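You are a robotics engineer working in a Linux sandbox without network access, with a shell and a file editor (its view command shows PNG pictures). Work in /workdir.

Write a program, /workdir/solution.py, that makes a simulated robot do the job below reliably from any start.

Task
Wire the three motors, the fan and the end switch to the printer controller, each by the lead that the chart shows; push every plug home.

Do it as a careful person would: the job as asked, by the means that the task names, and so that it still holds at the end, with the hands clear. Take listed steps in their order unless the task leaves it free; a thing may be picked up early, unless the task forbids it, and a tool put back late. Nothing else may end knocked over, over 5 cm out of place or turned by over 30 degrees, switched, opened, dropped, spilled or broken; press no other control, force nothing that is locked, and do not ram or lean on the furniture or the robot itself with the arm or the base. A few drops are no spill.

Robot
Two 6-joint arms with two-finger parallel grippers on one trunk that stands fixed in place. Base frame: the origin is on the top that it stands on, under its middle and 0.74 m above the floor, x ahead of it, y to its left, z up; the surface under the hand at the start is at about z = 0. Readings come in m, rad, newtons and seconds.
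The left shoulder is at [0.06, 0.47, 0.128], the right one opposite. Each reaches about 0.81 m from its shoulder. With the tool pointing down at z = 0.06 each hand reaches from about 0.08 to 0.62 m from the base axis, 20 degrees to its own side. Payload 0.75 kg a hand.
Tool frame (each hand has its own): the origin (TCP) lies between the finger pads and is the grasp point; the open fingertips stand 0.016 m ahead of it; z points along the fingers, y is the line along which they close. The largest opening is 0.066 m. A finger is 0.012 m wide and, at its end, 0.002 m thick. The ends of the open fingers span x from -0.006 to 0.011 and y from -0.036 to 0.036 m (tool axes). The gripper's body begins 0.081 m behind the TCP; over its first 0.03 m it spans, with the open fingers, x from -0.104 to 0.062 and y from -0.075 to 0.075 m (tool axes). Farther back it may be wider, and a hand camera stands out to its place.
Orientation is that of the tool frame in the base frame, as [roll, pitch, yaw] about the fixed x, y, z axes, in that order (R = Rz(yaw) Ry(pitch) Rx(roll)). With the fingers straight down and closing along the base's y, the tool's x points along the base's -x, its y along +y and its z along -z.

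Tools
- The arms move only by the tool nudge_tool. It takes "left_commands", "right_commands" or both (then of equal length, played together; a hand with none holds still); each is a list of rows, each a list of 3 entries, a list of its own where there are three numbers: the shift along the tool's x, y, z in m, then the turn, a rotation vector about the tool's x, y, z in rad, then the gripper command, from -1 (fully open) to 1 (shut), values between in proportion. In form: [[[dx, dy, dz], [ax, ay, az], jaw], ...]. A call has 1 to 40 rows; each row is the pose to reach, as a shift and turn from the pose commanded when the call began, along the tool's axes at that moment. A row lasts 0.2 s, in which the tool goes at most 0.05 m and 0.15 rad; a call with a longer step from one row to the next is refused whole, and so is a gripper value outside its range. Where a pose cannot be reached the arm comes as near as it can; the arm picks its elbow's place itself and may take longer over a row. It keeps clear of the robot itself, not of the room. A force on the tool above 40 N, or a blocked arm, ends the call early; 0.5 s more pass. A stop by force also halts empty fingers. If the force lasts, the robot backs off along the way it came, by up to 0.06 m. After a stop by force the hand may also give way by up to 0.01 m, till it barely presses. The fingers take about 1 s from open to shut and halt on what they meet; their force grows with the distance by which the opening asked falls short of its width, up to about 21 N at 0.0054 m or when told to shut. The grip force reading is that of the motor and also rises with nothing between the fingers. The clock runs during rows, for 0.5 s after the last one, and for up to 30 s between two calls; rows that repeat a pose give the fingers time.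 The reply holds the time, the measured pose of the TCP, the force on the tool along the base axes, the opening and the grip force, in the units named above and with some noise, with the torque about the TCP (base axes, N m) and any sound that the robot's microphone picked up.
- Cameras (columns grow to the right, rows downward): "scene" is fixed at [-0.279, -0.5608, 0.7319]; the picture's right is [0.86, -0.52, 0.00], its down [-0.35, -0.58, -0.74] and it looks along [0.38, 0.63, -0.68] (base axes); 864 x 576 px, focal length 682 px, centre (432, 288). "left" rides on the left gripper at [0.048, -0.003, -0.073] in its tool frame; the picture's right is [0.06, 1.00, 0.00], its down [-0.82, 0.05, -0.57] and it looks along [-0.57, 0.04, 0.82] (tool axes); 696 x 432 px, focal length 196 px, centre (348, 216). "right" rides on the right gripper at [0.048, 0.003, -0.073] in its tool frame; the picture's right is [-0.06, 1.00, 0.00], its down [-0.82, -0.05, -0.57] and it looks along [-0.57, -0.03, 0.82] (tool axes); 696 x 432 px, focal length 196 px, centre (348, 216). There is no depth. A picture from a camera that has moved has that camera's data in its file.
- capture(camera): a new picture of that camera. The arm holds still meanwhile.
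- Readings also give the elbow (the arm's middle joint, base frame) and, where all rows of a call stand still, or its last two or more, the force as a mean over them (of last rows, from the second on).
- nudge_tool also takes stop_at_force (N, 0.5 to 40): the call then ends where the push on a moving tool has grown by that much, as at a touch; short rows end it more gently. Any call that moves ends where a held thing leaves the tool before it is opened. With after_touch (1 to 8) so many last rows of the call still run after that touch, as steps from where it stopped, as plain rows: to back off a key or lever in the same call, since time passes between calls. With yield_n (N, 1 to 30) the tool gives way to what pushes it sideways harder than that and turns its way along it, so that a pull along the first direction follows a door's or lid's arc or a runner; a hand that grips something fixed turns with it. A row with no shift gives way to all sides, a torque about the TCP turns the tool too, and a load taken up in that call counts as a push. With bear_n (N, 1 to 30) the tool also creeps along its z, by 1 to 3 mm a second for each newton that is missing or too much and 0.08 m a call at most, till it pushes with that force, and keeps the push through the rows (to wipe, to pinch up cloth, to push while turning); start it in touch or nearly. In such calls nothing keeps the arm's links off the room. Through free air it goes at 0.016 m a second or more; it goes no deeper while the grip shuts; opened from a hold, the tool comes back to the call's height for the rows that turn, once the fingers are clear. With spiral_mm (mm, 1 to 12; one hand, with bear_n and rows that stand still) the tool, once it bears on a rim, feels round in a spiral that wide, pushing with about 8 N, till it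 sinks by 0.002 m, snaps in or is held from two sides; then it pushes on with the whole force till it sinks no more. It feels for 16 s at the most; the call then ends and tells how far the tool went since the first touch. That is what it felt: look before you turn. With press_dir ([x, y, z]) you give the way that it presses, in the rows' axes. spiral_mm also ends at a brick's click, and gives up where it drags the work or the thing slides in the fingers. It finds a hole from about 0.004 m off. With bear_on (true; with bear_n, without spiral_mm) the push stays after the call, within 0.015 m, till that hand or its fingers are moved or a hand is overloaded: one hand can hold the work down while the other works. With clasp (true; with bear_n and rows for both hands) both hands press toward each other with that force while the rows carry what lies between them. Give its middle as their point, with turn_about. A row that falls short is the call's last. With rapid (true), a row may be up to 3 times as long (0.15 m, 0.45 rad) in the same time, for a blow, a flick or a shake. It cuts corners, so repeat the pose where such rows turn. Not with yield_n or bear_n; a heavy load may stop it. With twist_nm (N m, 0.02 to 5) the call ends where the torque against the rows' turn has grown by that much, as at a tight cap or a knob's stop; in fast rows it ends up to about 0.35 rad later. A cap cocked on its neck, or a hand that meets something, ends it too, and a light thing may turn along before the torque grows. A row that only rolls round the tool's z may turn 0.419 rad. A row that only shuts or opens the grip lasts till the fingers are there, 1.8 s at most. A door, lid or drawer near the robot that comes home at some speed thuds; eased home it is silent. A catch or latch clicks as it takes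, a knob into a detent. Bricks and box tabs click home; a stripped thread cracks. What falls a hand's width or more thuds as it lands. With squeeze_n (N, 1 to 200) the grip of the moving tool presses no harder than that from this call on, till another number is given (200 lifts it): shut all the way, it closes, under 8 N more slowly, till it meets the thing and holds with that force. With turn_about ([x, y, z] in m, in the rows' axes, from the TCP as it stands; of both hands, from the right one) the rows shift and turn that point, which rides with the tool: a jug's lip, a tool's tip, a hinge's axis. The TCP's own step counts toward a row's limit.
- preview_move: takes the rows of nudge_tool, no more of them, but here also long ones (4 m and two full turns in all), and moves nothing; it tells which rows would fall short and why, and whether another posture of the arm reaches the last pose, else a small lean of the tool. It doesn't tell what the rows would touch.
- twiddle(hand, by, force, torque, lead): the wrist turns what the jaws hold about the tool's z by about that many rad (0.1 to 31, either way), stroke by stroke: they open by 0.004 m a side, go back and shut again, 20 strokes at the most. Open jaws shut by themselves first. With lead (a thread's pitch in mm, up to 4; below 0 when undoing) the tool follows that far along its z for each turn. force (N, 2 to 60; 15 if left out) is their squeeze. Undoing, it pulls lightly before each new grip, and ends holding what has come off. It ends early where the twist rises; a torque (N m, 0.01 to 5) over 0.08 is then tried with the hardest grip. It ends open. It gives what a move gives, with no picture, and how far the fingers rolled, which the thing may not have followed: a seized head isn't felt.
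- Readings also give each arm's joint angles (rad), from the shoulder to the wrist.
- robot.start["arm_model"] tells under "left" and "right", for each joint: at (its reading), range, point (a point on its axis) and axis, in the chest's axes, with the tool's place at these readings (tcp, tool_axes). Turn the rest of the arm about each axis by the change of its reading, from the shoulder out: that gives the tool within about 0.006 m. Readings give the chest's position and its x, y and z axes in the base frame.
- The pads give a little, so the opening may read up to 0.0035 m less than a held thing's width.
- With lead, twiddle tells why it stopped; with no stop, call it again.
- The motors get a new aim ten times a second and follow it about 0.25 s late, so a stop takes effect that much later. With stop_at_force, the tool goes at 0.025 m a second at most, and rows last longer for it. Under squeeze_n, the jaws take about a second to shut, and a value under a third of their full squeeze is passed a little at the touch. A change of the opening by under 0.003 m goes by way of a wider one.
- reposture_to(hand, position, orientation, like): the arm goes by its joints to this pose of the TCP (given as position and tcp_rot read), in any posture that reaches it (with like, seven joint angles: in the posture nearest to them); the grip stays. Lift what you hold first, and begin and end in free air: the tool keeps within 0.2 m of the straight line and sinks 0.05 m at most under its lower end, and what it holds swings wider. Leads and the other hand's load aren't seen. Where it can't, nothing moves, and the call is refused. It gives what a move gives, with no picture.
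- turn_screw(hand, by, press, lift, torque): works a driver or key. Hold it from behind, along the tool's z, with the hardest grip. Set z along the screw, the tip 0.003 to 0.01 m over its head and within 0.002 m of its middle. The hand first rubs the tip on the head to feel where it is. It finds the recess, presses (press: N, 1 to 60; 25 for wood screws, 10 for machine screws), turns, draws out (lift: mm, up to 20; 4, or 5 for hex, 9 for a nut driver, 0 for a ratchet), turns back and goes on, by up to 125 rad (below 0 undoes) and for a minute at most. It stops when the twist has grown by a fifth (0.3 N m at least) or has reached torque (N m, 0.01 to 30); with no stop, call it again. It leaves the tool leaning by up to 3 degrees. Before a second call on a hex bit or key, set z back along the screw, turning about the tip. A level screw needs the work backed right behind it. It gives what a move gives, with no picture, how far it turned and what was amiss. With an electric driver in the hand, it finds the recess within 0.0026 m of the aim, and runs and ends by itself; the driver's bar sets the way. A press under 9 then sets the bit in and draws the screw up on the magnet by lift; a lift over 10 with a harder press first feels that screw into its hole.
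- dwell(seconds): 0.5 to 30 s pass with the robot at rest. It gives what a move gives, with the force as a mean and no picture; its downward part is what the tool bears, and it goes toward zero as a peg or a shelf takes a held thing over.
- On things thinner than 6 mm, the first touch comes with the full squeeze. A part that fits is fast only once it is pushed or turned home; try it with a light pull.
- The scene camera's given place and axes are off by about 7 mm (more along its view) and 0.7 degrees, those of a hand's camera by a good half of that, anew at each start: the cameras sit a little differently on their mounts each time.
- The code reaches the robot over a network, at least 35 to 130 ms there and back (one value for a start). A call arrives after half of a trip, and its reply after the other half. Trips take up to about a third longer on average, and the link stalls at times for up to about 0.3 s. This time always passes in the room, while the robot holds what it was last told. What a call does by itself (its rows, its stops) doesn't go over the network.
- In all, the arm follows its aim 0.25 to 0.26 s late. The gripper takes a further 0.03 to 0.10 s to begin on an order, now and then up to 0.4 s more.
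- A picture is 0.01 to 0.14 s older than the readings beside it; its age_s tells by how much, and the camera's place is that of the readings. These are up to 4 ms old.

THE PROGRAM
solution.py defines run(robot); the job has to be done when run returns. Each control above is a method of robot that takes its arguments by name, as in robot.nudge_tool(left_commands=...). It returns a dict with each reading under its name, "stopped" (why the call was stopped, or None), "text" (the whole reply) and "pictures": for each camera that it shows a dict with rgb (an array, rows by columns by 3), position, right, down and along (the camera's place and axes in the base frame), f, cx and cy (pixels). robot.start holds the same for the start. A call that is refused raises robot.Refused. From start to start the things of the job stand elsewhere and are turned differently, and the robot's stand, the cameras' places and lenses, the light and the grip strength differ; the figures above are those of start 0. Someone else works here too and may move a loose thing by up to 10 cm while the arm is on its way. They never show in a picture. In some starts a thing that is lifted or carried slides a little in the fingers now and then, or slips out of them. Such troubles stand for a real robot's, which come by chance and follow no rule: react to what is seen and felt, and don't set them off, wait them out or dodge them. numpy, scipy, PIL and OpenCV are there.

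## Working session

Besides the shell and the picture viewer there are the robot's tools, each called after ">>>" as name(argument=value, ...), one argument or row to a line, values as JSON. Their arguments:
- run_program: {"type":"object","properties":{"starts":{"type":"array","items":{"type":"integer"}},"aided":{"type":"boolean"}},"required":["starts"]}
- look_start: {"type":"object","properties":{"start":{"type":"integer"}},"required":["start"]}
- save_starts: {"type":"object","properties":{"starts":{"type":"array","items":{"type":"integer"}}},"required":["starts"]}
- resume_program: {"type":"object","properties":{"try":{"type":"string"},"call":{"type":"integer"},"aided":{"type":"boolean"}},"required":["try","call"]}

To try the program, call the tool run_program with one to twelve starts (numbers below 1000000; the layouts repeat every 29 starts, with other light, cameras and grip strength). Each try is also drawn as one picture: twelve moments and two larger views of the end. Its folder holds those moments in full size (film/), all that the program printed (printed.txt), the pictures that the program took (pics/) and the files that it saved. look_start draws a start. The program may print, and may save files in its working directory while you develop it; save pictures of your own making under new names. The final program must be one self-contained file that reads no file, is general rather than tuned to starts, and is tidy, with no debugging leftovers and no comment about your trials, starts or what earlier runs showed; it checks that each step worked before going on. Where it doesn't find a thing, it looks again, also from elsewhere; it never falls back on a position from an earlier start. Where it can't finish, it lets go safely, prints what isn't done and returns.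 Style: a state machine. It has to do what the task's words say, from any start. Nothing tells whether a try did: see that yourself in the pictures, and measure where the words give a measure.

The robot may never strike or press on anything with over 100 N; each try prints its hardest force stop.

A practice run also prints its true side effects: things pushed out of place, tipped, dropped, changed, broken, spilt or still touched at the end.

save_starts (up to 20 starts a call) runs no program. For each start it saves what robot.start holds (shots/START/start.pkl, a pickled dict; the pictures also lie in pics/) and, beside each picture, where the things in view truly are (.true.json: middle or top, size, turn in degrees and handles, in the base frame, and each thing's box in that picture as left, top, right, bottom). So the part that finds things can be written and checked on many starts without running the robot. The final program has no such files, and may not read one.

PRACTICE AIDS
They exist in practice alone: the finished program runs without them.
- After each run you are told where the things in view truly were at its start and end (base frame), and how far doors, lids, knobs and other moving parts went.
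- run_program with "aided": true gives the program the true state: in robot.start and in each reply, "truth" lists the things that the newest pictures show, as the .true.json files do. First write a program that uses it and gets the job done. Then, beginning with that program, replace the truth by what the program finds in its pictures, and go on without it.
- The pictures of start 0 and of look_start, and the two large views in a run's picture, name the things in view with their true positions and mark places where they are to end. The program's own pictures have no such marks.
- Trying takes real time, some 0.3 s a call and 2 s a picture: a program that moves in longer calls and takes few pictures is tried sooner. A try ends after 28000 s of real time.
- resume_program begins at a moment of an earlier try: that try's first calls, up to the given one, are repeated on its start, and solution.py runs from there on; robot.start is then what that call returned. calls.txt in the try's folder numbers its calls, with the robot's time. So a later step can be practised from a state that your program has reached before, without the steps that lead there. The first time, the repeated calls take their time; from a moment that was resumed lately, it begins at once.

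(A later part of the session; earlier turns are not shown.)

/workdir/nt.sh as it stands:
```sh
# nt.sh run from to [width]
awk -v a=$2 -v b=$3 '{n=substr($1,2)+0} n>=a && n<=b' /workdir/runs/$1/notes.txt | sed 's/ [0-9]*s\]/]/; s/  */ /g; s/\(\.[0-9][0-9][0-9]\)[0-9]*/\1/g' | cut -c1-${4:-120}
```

```bash
cd /workdir && cat src/d_table.py src/c_arm.py
```

```text
# ---------------------------------------------------------------- the table

def patch(xs, ys):
    return np.array([[x, y, 0.0] for x, y in itertools.product(xs, ys)])


# A place for the fingers on a plug: how far along it, how wide they open, and whether cables lie under their tips.
Spot = collections.namedtuple("Spot", "part shift opening high crowded")
PARTS = {"body": ((0.0, -0.004, 0.003), 0.008), "boot": ((-0.022, -0.026), 0.004), "nose": ((0.019,), 0.006)}


class Table:
    """The cables and the plugs on the table, as the hand cameras last saw them."""

    CELL, CORNER, CELLS = 0.002, np.array([-0.08, -0.68]), (350, 680)
    PLUG = patch(np.arange(-0.020, 0.0201, 0.002), np.arange(-0.007, 0.0071, 0.002))
    FINGER = np.arange(-0.007, 0.0071, 0.002)

    def __init__(self, survey):
        self.survey = survey
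        cells = np.moveaxis(np.indices(self.CELLS), 0, -1)
        self.points = np.dstack([self.CORNER + cells * self.CELL, np.full(self.CELLS, 0.003)])
        self.cables = np.zeros(self.CELLS, np.uint8)
        self.seated = {}
        self.forget()

    def forget(self):
        """Marks all that was seen as out of date."""
        self.detail, self.plugs = np.zeros(self.CELLS), []

    def cells(self, points):
        cells = np.rint((points[..., :2] - self.CORNER) / self.CELL).astype(int).clip(0, np.array(self.CELLS) - 1)
        return cells[..., 0], cells[..., 1]

    def among_devices(self, points):
        x, y = np.moveaxis(self.survey.row.inverse()(points)[..., :2], -1, 0)
        return (x > -0.002) & (y > ROW[-1] - 0.045) & (y < ROW[0] + 0.045)

    def open_ground(self, points):
        """Whether these places lie on the table, and not where the devices or the chart stand."""
        x, y = points[..., 0], np.abs(points[..., 1])
        return (x > -0.08) & (x < 0.62) & (y < 0.68) & ~((x > 0.37) & (y < 0.38)) & ~self.among_devices(points)

    def clears(self, pose):
        """Whether a hand in this pose stays clear of the devices, their plugs, the chart, the wall and the trunk."""
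        hull = pose(HAND_HULL)
        x, y, z = hull.T
        chart = (x > 0.38 + 0.6 * z) & (np.abs(y) < 0.36) & (z < 0.29)
        plugs = self.among_devices(hull + [0.035, 0.0, 0.0]) & (z < 0.042) & (HAND_HULL[:, 2] < 0)
        trunk = cv2.pointPolygonTest(cv2.convexHull(hull[:, :2].astype(np.float32)), (0.0, 0.0), True) > -0.005
        return not (trunk or np.any(chart | plugs | (x > 0.62) | (self.among_devices(hull) & (z < 0.09))))

    def home(self, index):
        """The pose of a plug that is home in this socket."""
        return self.survey.socket(index).nudged([-BODY[0], 0.0, 0.0])

    def note(self, view):
        """Takes in a picture. Returns the loose plugs that it shows."""
        def is_seated(plug):
            return any(np.linalg.norm(view.project(self.home(index).p) - view.project(plug.pose.p))
                       < 0.018 * view.scale(plug.pose.p)
                       for index, colour in self.seated.items() if colour == plug.colour)

        found = [plug for plug in find_plugs(view, HUES, self.open_ground) if not is_seated(plug)]
        labels = np.where(view.brightest < 0.25, np.nan, 0.0).astype(np.float32)
        for number, colour in enumerate(HUES, 1):
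            mask = (view.mask(colour) & (view.saturation > 0.27) & (view.brightest > 0.1)).astype(np.uint8)
            for plug in found:
                if plug.colour == colour:
                    cv2.fillConvexPoly(mask, view.outline(plug.pose(box_corners(BODY + 0.0025))), 0)
            labels[mask > 0] = number
        pixels = (view.project(self.points) - 0.5).clip(-9, 999).astype(np.float32)
        seen = cv2.remap(labels, pixels, None, cv2.INTER_NEAREST, borderValue=np.nan)
        detail = view.pose.p[2] / ((self.points - view.pose.p) ** 2).sum(-1)
        better = ~np.isnan(seen) & (detail > 0.9 * self.detail) & (detail > 0.8)
        self.cables[better] = (seen * self.open_ground(self.points))[better]
        self.detail[better] = detail[better]
        for plug in found:
            same = [other for other in self.plugs
                    if other.colour == plug.colour and np.linalg.norm(other.pose.p - plug.pose.p) < 0.015]
            if all(other.quality < 1.1 * plug.quality for other in same):
                self.plugs = [other for other in self.plugs if other not in same] + [plug]
        return found

    def cable(self, colour):
        return self.cables == list(HUES).index(colour) + 1

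    def loose(self, colour):
        """The loose plugs of a colour, the best seen first."""
        return sorted((plug for plug in self.plugs if plug.colour == colour), key=lambda plug: -plug.score)

    def solids(self, but=None):
        """The cells that plugs take up."""
        taken = np.zeros(self.CELLS, bool)
        for plug in self.plugs:
            if but is None or plug.colour != but.colour or np.linalg.norm(plug.pose.p - but.pose.p) > 0.015:
                taken[self.cells(lying(*plug.pose.p[:2], plug.pose.yaw)(self.PLUG))] = True
        for index in self.seated:
            taken[self.cells(self.home(index).nudged([-0.015, 0.0, 0.0])(self.PLUG * [2, 1, 1]))] = True
        return taken

    def room(self, taken):
        """For each cell, how far the nearest taken one is."""
        return cv2.distanceTransform((~taken).astype(np.uint8), cv2.DIST_L2, 5) * self.CELL

    def spots(self, plug):
        """The best place for the fingers on each part of a plug."""
        solids, flat, spots = self.solids(plug), lying(*plug.pose.p[:2], plug.pose.yaw), []
        foreign = (self.cables > 0) & ~self.cable(plug.colour)
        for part, (shifts, half) in PARTS.items():
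            choices = []
            for shift in shifts:
                tips = self.cells(flat(patch(self.FINGER + shift, np.outer([-1, 1], half + np.array([0.003, 0.005, 0.007])).flat)))
                between = self.cells(flat(patch(self.FINGER + shift, np.arange(-half - 0.007, half + 0.0071, 0.002))))
                covered = plug.covered if part == "body" else foreign[between].sum() > 1
                high = part == "body" and np.count_nonzero(self.cables[tips]) > 1
                choices.append(Spot(part, shift, 2 * half + 0.009, high, covered or solids[tips].any()))
            spots.append(min(choices, key=lambda spot: (spot.crowded, spot.high)))
        return spots

    def cable_holds(self, colour, middle):
        """Places where the fingers fit round a lead's cable, as (point, direction), those near the middle first."""
        own = self.cable(colour)
        points = self.points[own]
        room = self.room(self.solids() | ((self.cables > 0) & ~own))[own]
        fresh = room > 0.008
        for k in np.argsort(np.linalg.norm(points - middle, axis=1) + 8 * (0.016 - room).clip(0)):
            distances = np.linalg.norm(points - points[k], axis=1)
            near = points[distances < 0.012]
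            if fresh[k] and len(near) > 10:
                spread, axes = np.linalg.eigh(np.cov(near[:, :2].T))
                if spread[0] < 0.002 ** 2 and spread[1] > 0.005 ** 2:
                    fresh &= distances > 0.01
                    yield near.mean(0), np.arctan2(axes[1, 1], axes[0, 1])

    def free_places(self, colour, middle, heading):
        """Poses for a plug with room round it, near this middle and heading, the best first."""
        own = self.cable(colour)
        fixed = ~self.open_ground(self.points) | (np.linalg.norm(self.points, axis=-1) < 0.075)
        room = np.minimum(self.room(self.solids() | fixed | ((self.cables > 0) & ~own)), self.room(own) + 0.008)
        places = patch(np.arange(-0.08, 0.081, 0.008), np.arange(-0.16, 0.161, 0.008)) + [*middle, 0.0]
        shape = np.vstack([patch([-0.02, 0.018], [0.0]), patch([-0.007, 0.007], [-0.01, 0.0, 0.01])])
        yaws = heading + np.array([0, 25, -25, 50, -50]) * DEG
        costs = [np.linalg.norm(places[:, :2] - middle, axis=1) + 0.04 * abs(yaw - heading)
                 - 12 * room[self.cells(places[:, None] + shape @ yawed(yaw).T)].min(1).clip(0, 0.018) for yaw in yaws]
        for k in np.argsort(np.ravel(costs))[:1500]:
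            yield lying(*places[k % len(places), :2], yaws[k // len(places)])


# ---------------------------------------------------------------- arms

LANE = (0.19, 0.24)


class Setback(Exception):
    """A step didn't work."""


class Arm:
    """One arm, moved in true coordinates: it makes up for the joints' zero errors and friction."""

    JOINTS = [0, 1, 3, 4, 5, 6]
    STIFFNESS = np.array([62.0, 300.0, 280.0, 100.0, 250.0, 10.0])

    def __init__(self, robot, hand):
        self.robot, self.hand = robot, hand
        start, model = robot.start, robot.start["arm_model"][hand]
        chest = Pose(start["chest position"], Rotation.from_matrix(np.array(start["chest axes"]).T).as_matrix())
        self.zero = np.array(model["at"])[self.JOINTS]
        self.limits = np.array(model["range"])[self.JOINTS]
        self.pivots = chest(np.array(model["point"])[self.JOINTS])
        axes = np.array(model["axis"])[self.JOINTS] @ chest.R.T
        self.axes = axes / np.linalg.norm(axes, axis=1, keepdims=True)
        self.tool = chest @ Pose(model["tcp"], Rotation.from_matrix(np.array(model["tool_axes"]).T).as_matrix())
        self.mount = self.tool.inverse() @ camera_pose(start["pictures"][hand])
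        self.errors, self.posture = np.zeros(12), list(start[hand + "_joint angles"])
        self.opening, self.heard = OPEN, set()
        self.read(start)
        self.aim = self.joints.copy()
        self.heading = np.zeros(6)
        # For each joint: by how much its aim is off, and by how much it trails that aim.
        self.lag = np.stack([np.zeros(6), [0.003, 0.012, 0.006, 0.003, 0.004, 0.005]], 1)
        self.lag_doubt = np.tile(np.diag([0.004, 0.003]) ** 2, (6, 1, 1))

    def read(self, reply):
        self.reply = reply
        self.heard.update(re.findall(r"\w+", " ".join(re.findall(r"heard:(.*)", reply.get("text", "")))))
        self.width = reply[self.hand + "_width"]
        self.force = np.array(reply[self.hand + "_ft_force"])
        read = Pose(reply[self.hand + "_position"],
                    Rotation.from_euler("xyz", reply[self.hand + "_tcp_rot"]).as_matrix())
        self.joints = self.solve(read, np.array(reply[self.hand + "_joint angles"])[self.JOINTS])[0]

    def forward(self, joints):
        """The tool's pose and its Jacobian."""
        R, shift, pivots, axes = np.eye(3), np.zeros(3), [], []
        for pivot, axis, angle in zip(self.pivots, self.axes, joints - self.zero):
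            pivots.append(R @ pivot + shift)
            axes.append(R @ axis)
            R = R @ turn(axis * angle)
            shift = pivots[-1] - R @ pivot
        pose = Pose(shift, R) @ self.tool
        return pose, np.vstack([np.cross(axes, pose.p - np.array(pivots)).T, np.array(axes).T])

    def solve(self, goal, joints):
        """The joint angles near these that give the pose, and whether they do."""
        for _ in range(25):
            pose, slope = self.forward(joints)
            miss = pose.to(goal)
            if np.abs(miss).max() < 2e-6:
                return joints, True
            step = np.linalg.solve(slope.T @ slope + 1e-6 * np.eye(6), slope.T @ miss)
            joints = joints + step * min(1.0, 0.35 / np.abs(step).max())
        return joints, False

    def joints_for(self, pose, near, margin=0.02):
        """The joint readings at which the tool truly has this pose, or None."""
        joints, solved = self.solve(pose, near + self.errors[:6])
        joints = joints - self.errors[:6]
        inside = np.all((joints > self.limits[:, 0] + margin) & (joints < self.limits[:, 1] - margin))
        return joints if solved and inside else None

    @property
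    def pose(self):
        return self.forward(self.joints + self.errors[:6])[0]

    def camera(self, joints, errors):
        """The camera's true pose, and how it changes with each of the errors."""
        tool, slope = self.forward(joints + errors[:6])
        camera = tool.nudged(errors[6:]) @ self.mount
        slope = np.hstack([slope, np.kron(np.eye(2), tool.R)])
        slope[:3] += np.cross(slope[3:].T, camera.p - tool.p).T
        return camera, slope

    def look(self):
        picture = self.robot.capture(camera=self.hand)["pictures"][self.hand]
        joints = self.solve(camera_pose(picture) @ self.mount.inverse(), self.joints)[0]
        view = View(picture, self.camera(joints, self.errors)[0])
        view.joints, view.tool = joints, self.forward(joints + self.errors[:6])[0]
        return view

    def rows(self, poses):
        """The tool's rows that lead from the first of these poses through the others."""
        rows, last = [], np.zeros(3)
        for pose in poses[1:]:
            step = poses[0].inverse() @ pose
            short = angle_of(step.R)
            long = short * (1 - 2 * np.pi / max(np.linalg.norm(short), 0.1))
            last = min(short, long, key=lambda vector: np.linalg.norm(vector - last))
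            rows.append([step.p.tolist(), last.tolist(), 1.0 - 2.0 * self.opening / OPEN])
        return rows

    def send(self, aims, **options):
        """Plays these joint aims, one to a row. Returns whether all were played."""
        poses = [self.forward(self.aim)[0]]
        for aim in aims:
            step = poses[-1].to(self.forward(aim)[0])
            parts = int(max(np.linalg.norm(step[:3]) / 0.048, np.linalg.norm(step[3:]) / 0.14)) + 1
            poses += [poses[-1].moved(step * (k + 1) / parts) for k in range(parts)]
        for first in range(0, len(poses) - 1, 22):
            rows = self.rows(poses[first:first + 23])
            self.read(self.robot.nudge_tool(**{self.hand + "_commands": rows}, **options))
            if self.reply["stopped"] or "out of reach" in self.reply["text"]:
                self.aim, self.heading = self.joints.copy(), np.zeros(6)
                self.lag[:, 0], self.lag_doubt[:, 0, 0] = 0.0, 0.004 ** 2
                return False
        self.aim = aims[-1]
        return True

    def route(self, goals, pace):
        """The joint angles along straight lines through these poses, a row apart."""
        pose, path = self.pose, [self.joints]
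        for goal in goals:
            step = pose.to(goal)
            parts = int(max(np.linalg.norm(step[:3]) / pace, np.linalg.norm(step[3:]) / 0.11)) + 1
            for k in range(parts):
                joints = self.joints_for(pose.moved(step * (k + 1) / parts), path[-1], 0.0)
                if joints is None or np.abs(joints - path[-1]).max() > 0.7:
                    raise Setback(f"the {self.hand} hand can't get to {np.round(goal.p, 3)}")
                path.append(joints)
            pose = goal
        return path

    def bearing(self, point):
        """The direction from the shoulder to a point."""
        return np.arctan2(*(point - self.pivots[0])[1::-1])

    def facing(self, pose):
        """The tool's yaw, counted the way that the wrist can turn."""
        bearing = self.bearing(pose.p)
        return bearing + wrap(np.arctan2(-pose.R[0, 1], pose.R[1, 1]) - bearing)

    def reaches(self, pose, spare=0.025):
        """Whether the hand can take this pose with some room left in the joints."""
        bearing = self.bearing(pose.p)
        side = SIDE[self.hand]
        near = np.array([-side * bearing, 0.3, 1.2, 0.0, 1.6, side * (self.facing(pose) - bearing)])
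        joints = self.joints_for(pose, near, 0.1)
        return joints is not None and self.joints_for(pose.moved(spare * yawed(bearing)[:, 0]), joints) is not None

    def way(self, goal, height):
        """The poses that lead to a goal at this height or above, whichever way the wrist can turn."""
        start, end = (Pose([*pose.p[:2], max(pose.p[2], height)], pose.R) for pose in (self.pose, goal))
        first, last = self.facing(start), self.facing(end)
        lean = yawed(-first) @ start.R
        change = angle_of(yawed(-last) @ end.R @ lean.T)
        length, poses = np.linalg.norm(end.p - start.p), []
        for part in np.linspace(0, 1, int(max(abs(last - first) / 0.6, length / 0.05)) + 2):
            point = start.p + part * (end.p - start.p)
            if length > 0.15:
                point[0] += (np.clip(point[0], *LANE) - point[0]) * min(1.0, min(part, 1 - part) * length / 0.08)
            poses.append(Pose(point, yawed(first + part * (last - first)) @ turn(part * change) @ lean))
        return poses + [goal]

    def can_pass(self, *goals):
        """Whether the arm gets through these poses without meeting the robot itself."""
        try:
            path = self.route(goals, 0.04)
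        except Setback:
            return False
        rows = self.rows([self.forward(joints)[0] for joints in [self.aim] + path[:0:-1][::len(path) // 30 + 1][::-1]])
        return "short" not in self.robot.preview_move(**{self.hand + "_commands": rows})["text"]

    def give(self, push, point):
        """How far the joints' aims must lead for the tool to push with this force at a point."""
        pose, slope = self.forward(self.joints + self.errors[:6])
        return slope.T @ np.r_[push, np.cross(point - pose.p, push)] / self.STIFFNESS

    def move(self, *goals, pace=0.03, opening=None, hold=1, free=True, lead=None, **options):
        """Moves through these poses, leading each joint by its friction. Returns whether it got through."""
        if opening is not None:
            self.opening = opening
        path, aims, before = self.route(goals, pace), [], self.joints
        for last, joints in zip(path, path[1:]):
            self.heading = (self.heading + (joints - last) / 0.0008).clip(-1, 1)
            aims.append(joints + self.lag[:, 0] + self.heading * self.lag[:, 1])
        if lead is not None:
            aims += [aims[-1] + step for step in lead]
        if not self.send(aims + aims[-1:] * hold, **options):
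            return False
        if free:
            self.learn_lag(np.abs(self.joints - before))
        return True

    def learn_lag(self, travel):
        for k in range(6):
            doubt = self.lag_doubt[k]
            doubt += np.diag([0.0008 + 0.006 * min(travel.max(), 0.6), 0.0003]) ** 2
            if abs(self.heading[k]) == 1:
                row = np.array([1.0, self.heading[k]])
                gain = doubt @ row / (row @ doubt @ row + 0.0013 ** 2)
                self.lag[k] += gain * np.clip(self.aim[k] - self.joints[k] - row @ self.lag[k], -0.012, 0.012)
                doubt -= np.outer(gain, row @ doubt)
        self.lag[:, 1] = self.lag[:, 1].clip(0.0005, 0.025)

    def unwind(self, pose):
        """Goes to a pose by the joints, in the posture that the arm had at the start."""
        angles = Rotation.from_matrix(pose.R).as_euler("xyz")
        self.read(self.robot.reposture_to(hand=self.hand, position=pose.p.tolist(), orientation=angles.tolist(),
                                          like=self.posture))
        self.aim = self.joints.copy() if self.reply["stopped"] else self.solve(pose, self.joints)[0]
        self.heading[:] = 0.0

    def grip(self, opening, rows=3):
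        self.opening = opening
        return self.send([self.aim] * rows)


# ---------------------------------------------------------------- calibration

class Survey:
    """Finds the row of sockets and both arms' errors together, from all sightings of sockets."""

    ARM_SPREAD = [0.02, 0.01, 0.01, 0.045, 0.03, 0.045] + [0.006] * 3 + [0.006] * 3

    def __init__(self, arms):
        self.arms, self.sightings = arms, []
        self.spread = np.array(self.ARM_SPREAD * 2 + [0.03, 0.2, 0.06])
        self.guess, self.state = np.zeros(27), np.zeros(27)
        self.covariance = np.diag(self.spread ** 2)

    @property
    def row(self):
        return Pose([*self.state[24:26], SOCKET_Z], yawed(self.state[26]))

    def socket(self, index):
        return self.row.nudged([0.0, ROW[index], 0.0])

    @property
    def mouths(self):
        return self.row(ROW[:, None] * [0.0, 1.0, 0.0])

    def camera(self, hand, joints):
        """The camera's pose, and how it moves against the row with each unknown."""
        first = 12 * HANDS.index(hand)
        camera, own = self.arms[hand].camera(joints, self.state[first:first + 12])
        slope = np.zeros((6, 27))
        slope[:, first:first + 12] = own
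        slope[:2, 24:26] = -np.eye(2)
        slope[:, 26] = -np.r_[np.cross(UP, camera.p - self.row.p), UP]
        return camera, slope

    def doubt(self, hand, joints):
        slope = self.camera(hand, joints)[1]
        return slope @ self.covariance @ slope.T

    def sight(self, hand, view, at_least=1):
        """Takes in the empty sockets that a picture shows. Returns {socket: its width}."""
        mouths = find_mouths(view)
        if len(mouths) < at_least:
            return {}
        if not self.sightings:
            places = view.at_height(mouths[:, :2], SOCKET_Z)
            near = np.linalg.norm(places - view.pose.p, axis=1) < 0.45
            if near.sum() < at_least:
                return {}
            self.guess[24:26] = self.state[24:26] = np.median(places[near, :2], 0)
        prior = self.doubt(hand, view.joints) + np.diag([0.0006] * 3 + [0.004] * 3) ** 2
        pairs, view.pose = match_mouths(view, mouths, self.mouths, prior)
        found = {}
        for index, mouth in pairs.items():
            start = self.socket(index)
            start.p = view.pose.p + view.rays(mouths[mouth, :2]) * view.f / view.scale(start.p)
            fit, width = max(((fit_socket(view, start, width), width) for width in set(MOUTH_WIDTH.values())),
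                             key=lambda trial: trial[0].share)
            if fit.share > 0.6:
                found[index] = (view.project(fit.pose.p), width)
        if len(found) >= at_least:
            self.add(hand, view, {index: pixel for index, (pixel, _) in found.items()})
        else:
            found = {}
        view.pose = self.camera(hand, view.joints)[0]
        return {index: width for index, (_, width) in found.items()}

    def add(self, hand, view, pixels):
        self.sightings.append((hand, view.joints, list(pixels), np.array(list(pixels.values()))))
        for tolerance in (8.0, 2.0, 0.6, 0.6) if len(self.sightings) < 14 else (0.6, 0.6):
            normal = np.diag(self.spread ** -2)
            gradient = normal @ (self.state - self.guess)
            for hand, joints, indices, seen in self.sightings:
                camera, slope = self.camera(hand, joints)
                points = self.mouths[indices]
                miss, change = jacobian(lambda x: (view.project(points, camera.moved(x)) - seen).ravel(), np.zeros(6))
                change = change @ slope
                weight = 1 / (1 + (miss / tolerance) ** 2) / 0.25 ** 2
                normal += change.T * weight @ change
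                gradient += change.T * weight @ miss
            self.covariance = np.linalg.inv(normal)
            self.state -= self.covariance @ gradient
        for k, hand in enumerate(HANDS):
            self.arms[hand].errors = self.state[12 * k:12 * k + 12].copy()
```

```bash
cd /workdir && cat src/b_vision.py dev.py; cat mk.sh fs.sh sm.py tr.py pv.py off.py
```

```text
# ---------------------------------------------------------------- pictures

def camera_pose(picture):
    axes = np.array([picture["right"], picture["down"], picture["along"]], float).T
    return Pose(picture["position"], Rotation.from_matrix(axes).as_matrix())


def sample(image, points):
    """The image at sub-pixel places (NaN outside of it)."""
    grid = (points.reshape(points.shape[0], -1, 2) - 0.5).astype(np.float32)
    values = cv2.remap(image, grid, None, cv2.INTER_LINEAR, borderValue=np.nan)
    return values.reshape(points.shape[:-1])


class View:
    """A hand camera's picture, balanced so that the table is white, and where it was taken from."""

    def __init__(self, picture, pose):
        self.pose, self.f = pose, picture["f"]
        self.centre = np.array([picture["cx"], picture["cy"]])
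        rgb = picture["rgb"].astype(np.float32)
        table = rgb[:150:2, ::2].reshape(-1, 3)
        level = table.min(1)
        self.rgb = rgb / np.maximum(np.median(table[level >= np.median(level)], 0), 1.0)
        red, green, blue = np.moveaxis(self.rgb, 2, 0)
        self.chroma = np.dstack([red - (green + blue) / 2, np.float32(0.866) * (green - blue)])
        self.brightest = np.maximum(np.maximum(red, green), blue)
        self.whiteness = np.minimum(np.minimum(red, green), blue)
        self.saturation = cv2.magnitude(self.chroma[..., 0], self.chroma[..., 1]) / (self.brightest + 0.08)

    def project(self, points, pose=None):
        pose = pose or self.pose
        local = (np.asarray(points) - pose.p) @ pose.R
        return self.centre + self.f * local[..., :2] / np.maximum(local[..., 2:], 1e-3)

    def rays(self, pixels):
        flat = (np.asarray(pixels, float) - self.centre) / self.f
        return np.concatenate([flat, np.ones_like(flat[..., :1])], -1) @ self.pose.R.T

    def at_height(self, pixels, z):
        rays = self.rays(pixels)
        return self.pose.p + rays * (z - self.pose.p[2]) / np.minimum(rays[..., 2:], -1e-3)

    def scale(self, points):
        """Pixels to a metre at these points."""
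        return self.f / np.maximum((np.asarray(points) - self.pose.p) @ self.pose.R[:, 2], 1e-3)

    def shows(self, points, margin=4):
        pixels = self.project(points)
        return np.all((pixels > margin) & (pixels < 2 * self.centre - margin), -1)

    def tint(self, colour, strictness=1.0):
        """How strongly each pixel has this colour."""
        cos, sin = np.cos(HUES[colour] * DEG), np.sin(HUES[colour] * DEG)
        turned = cv2.transform(self.chroma, np.array([[cos, sin], [-sin, cos]]))
        return (turned[..., 0] - np.float32(strictness) * np.abs(turned[..., 1])).clip(0)

    def mask(self, colour):
        return (self.tint(colour, 2.25) > 0) & (self.saturation > 0.2)

    def outline(self, points):
        """The pixel polygon round these points."""
        return cv2.convexHull(self.project(points).clip(-999, 1999).astype(np.int32))

    def core(self, pose):
        """The pixels that lie well inside the body of a plug at this pose."""
        blank = np.zeros(self.brightest.shape, np.uint8)
        return cv2.fillConvexPoly(blank, self.outline(pose(box_corners(BODY - 0.002))), 1) > 0


Fit = collections.namedtuple("Fit", "pose share swell")
SWELL = (-0.3, 0.12)


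def fit_edges(view, image, outline, start, spread, reaches, hidden=None, swell=(0.0, 0.15)):
    """Moves a model so that its edges lie on those of the image.

    outline(eye) lists the model's edges, spread is how far the model may shift and turn in its own
    axes, and hidden(pose, pixels) marks places to leave out. swell is the expected value and the
    spread of the pixels by which blur moves the edges outward. The fit's share tells how much of
    the outline was found where the model has it."""
    spread, step = np.r_[spread, swell[1]], np.zeros(7)
    fractions = np.array([0.14, 0.32, 0.5, 0.68, 0.86])
    for reach in reaches:
        pose = start.nudged(step)
        first, last, inner, sign = map(np.array, zip(*outline(pose.inverse()(view.pose.p))))
        points = first[:, None] + (last - first)[:, None] * fractions[:, None]
        pixels = view.project(pose(points))
        along = pixels[:, -1] - pixels[:, 0]
        length = np.linalg.norm(along, axis=1) + 1e-6
        normal = along[:, ::-1] * [1, -1] / length[:, None]
        normal *= (sign * np.sign(((pixels[:, 0] - view.project(pose(inner))) * normal).sum(1)))[:, None]
        across = np.arange(-reach - 2, reach + 2.01, 0.25)
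        beside = along[:, None] * np.array([-0.08, 0.0, 0.08])[:, None]
        profile = sample(image, pixels[:, :, None, None] + beside[:, None, :, None]
                         + normal[:, None, None, None] * across[:, None]).mean(2)
        drop, across = np.nan_to_num(profile[..., :-4] - profile[..., 4:]), across[2:-2]
        best = np.argmax(drop * np.exp(-0.5 * (across / reach) ** 2) * (np.abs(across) <= reach), -1)
        peak = np.take_along_axis(drop, best[..., None], -1)
        mass = (drop - 0.3 * peak).clip(0) * (np.abs(across - across[best][..., None]) <= 1.5)
        found = pixels + normal[:, None] * ((mass * across).sum(-1) / (mass.sum(-1) + 1e-9))[..., None]
        usable = np.repeat(np.minimum(length / 12, 1.0)[:, None], len(fractions), 1)
        if hidden:
            usable *= ~hidden(pose, pixels)
        strength = (peak[..., 0] / (0.25 * np.percentile(peak, 80) + 1e-6) - 0.3).clip(0, 1)
        weight = (usable * strength).ravel()

        def misses(x):
            gap = view.project(start.nudged(x)(points)) - found
            return (gap * normal[:, None]).sum(-1).ravel() + swell[0] + x[6]

        miss, slope = jacobian(misses, step)
        change = np.zeros(7)
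        for tolerance in (reach, reach / 2, max(reach / 4, 0.35)):
            robust = weight / (1 + ((miss + slope @ change) / tolerance) ** 2) / 0.4 ** 2
            change = -np.linalg.solve(slope.T * robust @ slope + np.diag(spread ** -2),
                                      slope.T * robust @ miss + step / spread ** 2)
        step = step + change
    good = (np.abs(miss + slope @ change) < 0.8) * weight
    return Fit(start.nudged(step), good.sum() / (usable.sum() + 1e-6), swell[0] + step[6])


# ---------------------------------------------------------------- plugs

def fit_plug(view, colour, start, spread, reaches=(4, 3, 2, 1.5), swell=(-0.1, 0.2)):
    def behind_boot(pose, pixels):
        root, end = view.project(pose([[-BODY[0], 0, 0], [-BODY[0] - BOOT - 0.01, 0, 0]]))
        along = (((pixels - root) @ (end - root)) / ((end - root) @ (end - root) + 1e-6)).clip(0, 1)
        gap = np.linalg.norm(pixels - root - along[..., None] * (end - root), axis=-1)
        return gap < 0.0042 * view.scale(pose.p) + 0.5

    return fit_edges(view, view.tint(colour), lambda eye: box_outline(np.zeros(3), BODY, eye, FILLET),
                     start, spread, reaches, behind_boot, swell)


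def lying(x, y, yaw, roll=0.0):
    """The pose of a plug that rests on the table."""
    height = FILLET + (BODY[1:] - FILLET) @ np.abs([np.sin(roll), np.cos(roll)])
    return Pose([x, y, height], yawed(yaw) @ turn([roll, 0, 0]))


def match_body(view, evidence, poses, slack):
    """Slides the silhouettes of these poses over the evidence, by up to slack.

    Returns for each pose its best score and the pixel at which its middle then lies."""
    middle, scale = view.project(poses[0].p), view.scale(poses[0].p)
    zoom = min(1.0, 1100.0 / scale)
    half = int(np.abs(view.project(poses[0].p + box_corners([0.016, 0.016, 0.012])) - middle).max() * zoom) + 3
    slack = int(slack * scale * zoom) + 1
    wide = half + slack
    warp = np.array([[zoom, 0, wide - (middle[0] - 0.5) * zoom], [0, zoom, wide - (middle[1] - 0.5) * zoom]])
    patch = cv2.warpAffine(evidence, warp, (2 * wide + 1, 2 * wide + 1))
    ring = np.ones((2 * max(1, round(0.0025 * scale * zoom)) + 1,) * 2, np.uint8)
    scores, pixels = [], []
    for pose in poses:
        corners = (view.project(pose(box_corners(BODY - 0.0003))) - view.project(pose.p)) * zoom + half
        inside = cv2.fillConvexPoly(np.zeros((2 * half + 1,) * 2, np.uint8),
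                                    cv2.convexHull((corners * 16).astype(np.int32)), 255, cv2.LINE_AA, 4)
        around = cv2.dilate(inside, ring) - inside
        template = (inside / inside.sum() - around / max(around.sum(), 1)).astype(np.float32)
        _, score, _, place = cv2.minMaxLoc(cv2.matchTemplate(patch, template, cv2.TM_CCORR))
        scores.append(score)
        pixels.append(middle + (np.array(place) - slack) / zoom)
    return np.array(scores), np.array(pixels)


def find_held(view, colour, expected, spread, swell):
    """The plug between the fingers, or None. It may have slid along them and tipped."""
    evidence = (view.mask(colour) & (view.brightest > 0.06)).astype(np.float32)
    pitches = np.arange(-48, 49, 8) * DEG
    scores, pixels = match_body(view, evidence, [expected.nudged([0, 0, 0, 0, pitch, 0]) for pitch in pitches], 0.012)
    best = np.argmax(scores - 0.1 * np.abs(pitches))
    if scores[best] < 0.45:
        return None
    start = expected.nudged([0, 0, 0, 0, pitches[best], 0])
    start.p = view.pose.p + view.rays(pixels[best]) * view.f / view.scale(expected.p)
    free = fit_plug(view, colour, start, [0.003, 0.002, 0.003, 0.02, 0.2, 0.04], swell=swell)
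    change = expected.inverse() @ free.pose
    if np.linalg.norm(change.p[::2]) < 0.003 and abs(angle_of(change.R)[1]) < 0.1:
        start = expected.nudged([0.0, change.p[1], 0.0])
        bound = fit_plug(view, colour, start, spread, swell=swell)
        if bound.share > free.share - 0.05:
            free = bound
    return free if free.share > 0.5 else None


def find_seated(view, colour, home):
    """The pose of the plug that sits in a socket, more or less deep, or None."""
    fits = [fit_plug(view, colour, home.nudged([-out, 0.0, 0.0]), [0.003, 0.002, 0.0003, 0.02, 0.03, 0.06], swell=SWELL)
            for out in (0.0, 0.005)]
    fit = fits[int(fits[1].share > fits[0].share + 0.05)]
    print("   seated fit", (home.inverse() @ fit.pose).p * 1e3, (home.inverse() @ fit.pose).yaw / DEG, fit.share, view.mask(colour)[view.core(fit.pose)].mean())  # dbg
    return fit.pose if fit.share > 0.4 and view.mask(colour)[view.core(fit.pose)].mean() > 0.4 else None


def nose_first(view, pose):
    """Turns a plug's pose round if its dark boot lies where its white nose should."""
    reach = BODY[0] + np.array([0.003, 0.005, 0.007])
    places = np.array([[[sign * r, 0, 0] for r in reach] for sign in (1, -1)])
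    ahead, behind = np.nan_to_num(sample(view.brightest, view.project(pose(places))), nan=0.6).min(1)
    if ahead < behind:
        pose = Pose(pose.p, yawed(np.pi) @ pose.R)
    return pose, abs(ahead - behind)


class Plug:
    """A loose plug: how well it was seen, and whether another lead lies over it."""

    def __init__(self, view, colour, pose, score):
        self.colour, self.pose, self.score = colour, pose, score
        self.quality = score * np.sqrt(view.scale(pose.p))
        inside = view.core(pose)
        foreign = (view.saturation > 0.3) & (view.tint(colour, 1.5) == 0)
        self.covered = foreign[inside].mean() > 0.04
        self.roll = wrap(2 * np.arctan2(pose.R[2, 1], pose.R[2, 2])) / 2


def fit_lying(view, colour, evidence, seed):
    """The plug that lies at about this point, or None. A twisted cable may keep it from lying flat."""
    def best_match(point, yaws, rolls, slack):
        poses = [lying(*point[:2], yaw, roll) for yaw in yaws for roll in rolls]
        scores, pixels = match_body(view, evidence, poses, slack)
        best = np.argmax(scores)
        poses[best].p = view.at_height(pixels[best], poses[best].p[2])
        return poses[best], scores[best]

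    rough, score = best_match(seed, np.arange(0, 180, 12) * DEG, np.array([0, 90]) * DEG, 0.010)
    if score < 0.55:
        return None
    rough, contrast = nose_first(view, rough)
    plugs = []
    for rolls, handicap in (([0], 0.0), ([90], 0.03), ([20, 35, 50, 65], 0.05), ([-20, -35, -50, -65], 0.05)):
        pose, score = best_match(rough.p, rough.yaw + np.array([-7, 0, 7]) * DEG, np.array(rolls) * DEG, 0.003)
        turns = [0.08, 0.08, 0.2] if abs(pose.R[2, 2]) > 0.7 else [0.08, 0.2, 0.08]
        pose, share, _ = fit_plug(view, colour, pose, [0.003, 0.0015, 0.0015] + turns, swell=SWELL)
        plugs.append((score * share - handicap, pose, score * share * min(1.0, 0.5 + 2 * contrast)))
    global DBG; DBG = [(round(m, 2), round(np.arctan2(p.R[2, 1], p.R[2, 2]) / DEG)) for m, p, _ in plugs]  # dbg
    plug = Plug(view, colour, *max(plugs, key=lambda plug: plug[0])[1:])
    plug.dbg = DBG  # dbg
    return plug


def find_plugs(view, colours, on_table):
    """The plugs that lie on the table; on_table(point) tells where to look."""
    plugs = []
    rows, columns = np.indices(view.whiteness.shape)
    ground = view.at_height(np.stack([columns, rows], -1) + 0.5, BODY[2])
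    scale = view.scale(ground)
    region = on_table(ground) & (scale > 380)
    for colour in colours:
        mask = view.mask(colour) & region
        if mask.sum() < 30:
            continue
        typical = np.percentile(view.saturation[mask], 70)
        mask &= (view.saturation > 0.55 * typical) | (cv2.erode(mask.astype(np.uint8), np.ones((5, 5))) > 0)
        evidence = np.where(mask, 1.0, 0.5 * (view.saturation > 0.3) * ~view.mask(colour)).astype(np.float32)
        thickness = cv2.distanceTransform(mask.astype(np.uint8), cv2.DIST_L2, 5) / scale
        for _ in range(6):
            row, column = np.unravel_index(np.argmax(thickness), thickness.shape)
            if thickness[row, column] < 0.0038:
                break
            cv2.circle(thickness, (int(column), int(row)), int(0.008 * scale[row, column]), 0, -1)
            plug = fit_lying(view, colour, evidence, ground[row, column])
            if plug:
                cv2.fillConvexPoly(thickness, view.outline(plug.pose(box_corners(BODY + 0.002))), 0)
                if plug.score > 0.2 and view.shows(plug.pose(box_corners(BODY)), 0).all():
                    plugs.append(plug)
    return plugs


# ---------------------------------------------------------------- sockets

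def find_mouths(view):
    """Pixels in the middle of dark oblongs that are framed in white, with their areas."""
    grey = cv2.resize(view.whiteness, None, fx=2, fy=2, interpolation=cv2.INTER_CUBIC)
    white = cv2.dilate(cv2.GaussianBlur(grey, (0, 0), 1.5), np.ones((25, 25), np.uint8))
    mouths = []
    for level in (0.5, 0.33, 0.66):
        count, labels, stats, middles = cv2.connectedComponentsWithStats(
            (grey < level * white).astype(np.uint8), connectivity=4)
        for k in range(1, count):
            x, y, w, h, area = stats[k]
            if not 24 < area < 2600 or w < 0.7 * h or area < 0.45 * w * h or min(x, y) == 0:
                continue
            middle = (middles[k] + 0.5) / 2
            if any(np.linalg.norm(middle - other[:2]) < 3 for other in mouths):
                continue
            blob = np.argwhere(labels[y:y + h, x:x + w] == k)[:, ::-1].astype(np.int32)
            if area < 0.85 * cv2.contourArea(cv2.convexHull(blob)) or white[y + h // 2, x] < 0.4:
                continue
            mouths.append(np.r_[middle, area / 4])
    return np.array(mouths).reshape(-1, 3)


def socket_outline(width):
    mouth = np.array([[0, -1, -1], [0, 1, -1], [0, 1, 1], [0, -1, 1]]) * [0, width / 2, MOUTH_HEIGHT / 2]
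    return lambda eye: (box_outline(COLLAR * [1, 0, 0], COLLAR, eye)
                        + [(mouth[k - 1], mouth[k], np.zeros(3), -1.0) for k in range(4)])


def fit_socket(view, start, width, spread=0.0008, hidden=None):
    return fit_edges(view, view.whiteness, socket_outline(width), start, [spread] * 3 + [0.004] * 3,
                     (2, 1.5, 1.5), hidden, (0.0, 0.3))


def match_mouths(view, mouths, points, prior):
    """Pairs the mouths in a picture with the sockets at these points, for a camera whose pose has
    the covariance prior. Returns {socket: mouth} and the camera's pose that fits them."""
    def pixels(step):
        return view.project(points, view.pose.moved(step))

    sight = points - view.pose.p
    area = 0.010 * MOUTH_HEIGHT * view.scale(points) ** 3 * np.abs(sight[:, 0]) / view.f
    sized = np.abs(np.log(mouths[None, :, 2] / area[:, None])) < 0.9

    def distances(step, covariance):
        predicted, slope = jacobian(pixels, step)
        spread = slope @ covariance @ slope.transpose(0, 2, 1) + 0.8 ** 2 * np.eye(2)
        miss = mouths[None, :, :2] - predicted[:, None]
        distance = np.einsum("sma,sab,smb->sm", miss, np.linalg.inv(spread), miss)
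        return np.where(sized, distance, np.inf), np.log(np.linalg.det(spread))

    def settle(pairs, step):
        for _ in range(2):
            miss, slope = jacobian(
                lambda x: (pixels(x)[list(pairs)] - mouths[list(pairs.values()), :2]).ravel() / 0.8, step)
            covariance = np.linalg.inv(slope.T @ slope + np.linalg.inv(prior))
            step = step - covariance @ (slope.T @ miss + np.linalg.solve(prior, step))
        return step, covariance

    best = ({}, view.pose, 0.0)
    first, size = distances(np.zeros(6), prior)
    for socket, mouth in np.argwhere(first < 14):
        if best[0].get(socket) == mouth:
            continue
        pairs, merit, step = {socket: mouth}, 16 - first[socket, mouth] - size[socket], np.zeros(6)
        while True:
            step, covariance = settle(pairs, step)
            distance, sizes = distances(step, covariance)
            cost = np.where(distance < 14, distance + sizes[:, None], np.inf)
            cost[list(pairs)], cost[:, list(pairs.values())] = np.inf, np.inf
            a, b = np.unravel_index(np.argmin(cost), cost.shape)
            if cost[a, b] > 16:
                break
            pairs[a], merit = b, merit + 16 - cost[a, b]
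        if merit > best[2]:
            best = (pairs, view.pose.moved(step), merit)
    return best[:2]


# ---------------------------------------------------------------- chart

def read_chart(view, distance):
    """The colours of the chart's bars from top to bottom, or None. It stands about this far ahead."""
    heights = {}
    for colour in HUES:
        count, labels = cv2.connectedComponents(view.mask(colour).astype(np.uint8))
        bars = []
        for k in np.flatnonzero(np.bincount(labels.ravel())[1:] >= 20) + 1:
            rays = view.rays(np.argwhere(labels == k)[:, ::-1] + 0.5)
            if rays[:, 0].min() > 0:
                _, y, z = (view.pose.p + rays * (distance - view.pose.p[0]) / rays[:, :1]).T
                if y.std() > max(3 * z.std(), 0.008) and z.mean() > -0.05:
                    bars.append((y.std(), z.mean()))
        if not bars:
            return None
        heights[colour] = max(bars)[1]
    colours = sorted(heights, key=heights.get, reverse=True)
    gaps = -np.diff([heights[colour] for colour in colours])
    return colours if gaps.min() > 0.35 * gaps.max() else None


# ---- practice harness
import pickle as _pk, time as _tm, traceback as _tb, builtins as _bi
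_LOG = []; _TXT = open('notes.txt', 'w'); _ROB = []
def print(*a):
    _bi.print('[%d %.0fs]' % (len(_LOG), _ROB[0].t if _ROB else 0), *a, file=_TXT, flush=True)
np.set_printoptions(linewidth=200, suppress=True, precision=3, legacy='1.25')
Plug.__repr__ = lambda p: '<%s %.3f %.3f z%.1f yaw%.0f s%.2f%s%s>' % (p.colour, *p.pose.p[:2], p.pose.p[2] * 1e3, p.pose.yaw / DEG, p.score, ' COV' * int(p.covered), ' R%.0f' % (p.roll / DEG) * int(abs(p.roll) > 0.12))
class _Rec:
    def __init__(s, r):
        s._r = r; s.start = r.start; s.Refused = r.Refused; s.t = 0; s._put('start', {}, r.start); _ROB.append(s)
    def _put(s, name, kw, rep):
        rep = dict(rep); s.t = rep.get('time_s', s.t); s.truth = rep.get('truth') or getattr(s, 'truth', None)
        rep['pictures'] = {c: dict(p, rgb=cv2.imencode('.png', p['rgb'])[1].tobytes()) for c, p in rep.get('pictures', {}).items()}
        extra = [l for l in rep.get('text', '').split('\n') if not l.startswith(('left', 'right', 'chest', 'time_s', 'taken','stops so far'))]+[l for l in rep.get('text','').split('\n') if 'out of reach' in l]
        st = [getattr(a, 'errors').copy() for a in _ARMS]
        _LOG.append((name, kw, rep, st))
        if extra and name != 'preview_move': print('   <<', name, extra)
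    def __getattr__(s, name):
        def call(**kw):
            rep = getattr(s._r, name)(**kw); s._put(name, kw, rep); return rep
        return call
_ARMS = []
_init = Arm.__init__
def _init2(self, *a):
    _init(self, *a); _ARMS.append(self)
Arm.__init__ = _init2
_run = run
def run(robot):
    t = _tm.process_time()
    try:
        _run(_Rec(robot))
    except Exception:
        print(_tb.format_exc()); _bi.print('CRASH')
    print('cpu', _tm.process_time() - t)
    _pk.dump(_LOG, open('log.pkl', 'wb'))
    _bi.print(open('notes.txt').read().split('\n')[-3][-200:])
cd /workdir && cat src/[a-e]_*.py dev.py > solution.py && python -m py_compile solution.py && wc -l solution.py
# fs.sh run from to : very compact flow
sh /workdir/fl.sh $1 $2 $3 ${4:-150} | grep -v "\] tip\|seated fit\|== inspect"
# sm.py NNN : one-line summaries of a batch
import sys,glob,re,collections
for d in sorted(glob.glob(f'/workdir/runs/{sys.argv[1]}_*'),key=lambda d:int(d.split('start')[1])):
    try: T=open(d+'/notes.txt').read().split('\n')
    except Exception: print(d,'no notes'); continue
    c=collections.Counter(re.findall(r'== (\w+)','\n'.join(T)))
    q=[''.join(w[0] for w in re.findall(r"'(\w+)'",l.split('}')[1])) for l in T if "{0:" in l]
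    print(d.split('/')[-1],*q[:1],*[f'{k}={c[k]}' for k in ('pick','lay','tug','insert','inspect','press','recover') if c[k]],'tries=%d'%sum(' touch' in l for l in T),'snaps=%d'%sum('snap' in l for l in T),T[-3][:70])
    G=collections.defaultdict(list)
    for l in T:
        m=re.match(r'\[(\d+) \d+s\]\s*(.*)',l)
        if m and ('etback' in l or ('heard' in l and 'snap' not in l) or 'passed its limit' in l or 'out of reach' in l):
            G[re.sub(r'stopped in row \d+ \(\w+ hand\): |Setback: |the |<< nudge_tool ','',m[2])[:58]].append(m[1])
        elif 'Error' in l: print('    ',l[:150])
    for k,v in G.items(): print('    ',k,'@',','.join(v[:6]),'...'*(len(v)>6))
# tr.py run colour from to : truth of plugs over time
import sys
from lg import *
L=load(sys.argv[1]); last=None
for i in range(int(sys.argv[3]),min(len(L),int(sys.argv[4]))):
    T=L[i][2].get('truth')
    if T:
        t=[(x['centre'],x['yaw']+90,x['tilt'],x['foot_top_z']) for x in T if x['name']==sys.argv[2]+' plug']
        if t!=last: print(i,L[i][0],t)
        last=t
# usage: pv.py run:i run:j ... : montage of the last captures before these log indices (c suffix: centre crop)
import sys
from lib import *
from lg import *
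import mont
ims=[];cache={}
for a in sys.argv[1:]:
    if ':' in a: d,a=a.split(':')
    if d not in cache: L=load(d); cache={d:(L,arms_of(L,Arm))}
    L,arms=cache[d]
    i=max(k for k,l in enumerate(L) if l[0]=='capture' and k<int(a.rstrip('c'))); im=show(view_of(L,i,arms))[::-1,::-1]
    im=cv2.resize(im[172:,208:488],(336,312),interpolation=cv2.INTER_CUBIC) if a[-1]=='c' else cv2.resize(im[120:,12:684],(672,312))
    cv2.putText(im,f'{d[4:]} {i} {L[i][1]["camera"][0]}',(5,15),0,.5,(0,255,255),1); ims.append(im)
rows=[[]]
for im in ims:
    if sum(i.shape[1] for i in rows[-1])+im.shape[1]>1344: rows.append([])
    rows[-1].append(im)
mont.mont([np.hstack(r) for r in rows],1,'v/a.png')
# offline job at a logged moment
from lib import *
from lg import *
def job_at(d,idx,seated={}):
    L=load(d)
    class R: pass
    r=R(); r.start=dict(L[0][2]); r.start['pictures']={c:pic(L,0,c) for c in ('left','right')}; r.Refused=Exception
    r.preview_move=lambda **k:{'text':'ok'}
    j=Job(r)
    for i,l in enumerate(L[:40]):
        if l[0]=='capture':
            h=l[1]['camera']; e={k:a.errors.copy() for k,a in j.arms.items()}
            for q in range(i,-1,-1):
                if h+'_position' in L[q][2]: j.arms[h].read(L[q][2]); break
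            r.capture=lambda camera:{'pictures':{camera:pic(L,i,camera)}}
            j.survey.sight(h,j.arms[h].look(),2 if j.survey.sightings else 6)
    j.wiring={0:'red',1:'blue',2:'red',3:'green',4:'blue',5:'purple',6:'yellow',7:'green',8:'yellow',9:'purple'}
    j.table.seated={k:j.wiring[k] for k in seated}
    for i in idx:
        i=max(k for k,l in enumerate(L) if l[0]=='capture' and k<i)
        j.table.note(view_of(L,i,j.arms)); j.arm=j.arms[L[i][1]['camera']]
    return j
if __name__=='__main__':
    import time
    j=job_at('013_start2',[296,300,309],[0,2,5,9,6,8]); j.colour='green'; j.target=7
    for p in j.table.loose('green'):
        t=time.time(); print(p.pose.p,p.roll,j.table.spots(p))
        for h,pose,s in j.grasps(p)[:8]: print('  ',h,pose.p,s.part,pose.R[:,2].round(2))
        print(time.time()-t)
    print([ (p.round(3),round(y,2)) for p,y in itertools.islice(j.table.cable_holds('green',np.array([.1,0,0])),8)])
    j=job_at('013_start4',[620,623],[0,2,5,9,6,8,7,1,4]); j.colour='green'; j.target=3
    j.plug=j.table.loose('green')[0]; h,pose,s=j.grasps(j.plug)[0]; g,e=j.roll_with_plug(pose,s)
    print(j.plug.roll/DEG,g.p,g.R,(e.inverse()@g).p, g(HAND_HULL)[:,2].min(), upward(g), [g([0,y,0.016]) for y in(-0.0135,0.0135)])
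    j.awry=True; print([(p.p,p.yaw) for p in itertools.islice(j.places(),3)])
```

```bash
cd /workdir && python sm.py 015; cat fl.sh; sh fs.sh 015_start6 0 2000 130 | grep -n "green" | head -5; sh fs.sh 015_start6 0 2000 130 | wc -l
```

```text
015_start2 rpygbrygbp pick=12 lay=2 insert=10 inspect=10 press=1 tries=10 snaps=10 [538 690s] All five leads are plugged in.
015_start4 rpygbrygbp pick=13 lay=3 insert=10 inspect=10 press=1 tries=10 snaps=10 [547 681s] All five leads are plugged in.
015_start6 rypgbrygbp pick=27 lay=18 tug=1 insert=8 inspect=10 press=2 recover=2 tries=8 snaps=8 [886 1173s] Not plugged in: Z port, Z motor
     right hand was stopped: force on tool changed by as much a @ 750,814 
015_start7 ypgrbrygbp pick=11 lay=2 tug=1 insert=10 inspect=10 recover=2 tries=10 snaps=10 [548 664s] All five leads are plugged in.
     right hand was stopped: held thing left tool; commanded po @ 218 
     ["right hand out of reach, approached as far as arm can: r @ 350 
     right hand was stopped: None @ 350 
015_start8 rypgbrygbp pick=15 lay=5 tug=1 insert=11 inspect=16 tries=11 snaps=11 [645 787s] All five leads are plugged in.
     ['heard: pop'] @ 316 
015_start9 rpygbrygbp pick=14 lay=4 insert=10 inspect=10 tries=10 snaps=10 [561 747s] All five leads are plugged in.
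015_start12 rypgbrygbp pick=13 lay=3 insert=10 inspect=10 tries=10 snaps=10 [570 692s] All five leads are plugged in.
015_start19 ypgbrrygbp pick=28 lay=17 insert=8 inspect=10 recover=1 tries=8 snaps=8 [913 1318s] Not plugged in: X motor, X port
     right hand was stopped: held thing left tool; commanded po @ 63 
# fl.sh run from to : compact flow
sh /workdir/nt.sh $1 $2 $3 200 | grep -v ' push\| aim\| touch\|socket \[\|== choose\|== pick\|== carry\|== release\|== recover\|] at \|] down\|carried\|as was asked\|snap\|== lay' | sed 's/\[\x27[a-z]*\x27\]//; s/ 0\.999//' | cut -c1-${4:-135}
4:[48] {0: 'red', 1: 'blue', 2: 'red', 3: 'green', 4: 'blue', 5: 'purple', 6: 'yellow', 7: 'green', 8: 'yellow', 9: 'purple'} ['red'
57:[317] plugs green [<green 0.157 0.182 z5.9 yaw24 s0.86>, <green 0.189 0.108 z5.9 yaw24 s0.80>] ['bo bo no ', 'bo boX no ']
58:[323] near <green 0.187 0.109 z5.9 yaw24 s0.60 COV> boX^ boX no 
59:[330] near <green 0.188 0.109 z5.2 yaw24 s0.59 COV> boX^ boX no 
63:[349] plugs green [<green 0.157 0.181 z5.6 yaw22 s0.71>, <green 0.175 0.025 z7.7 yaw-19 s0.67 R-90>] ['bo^ bo noX ', 'bo^ boX no '
166
```

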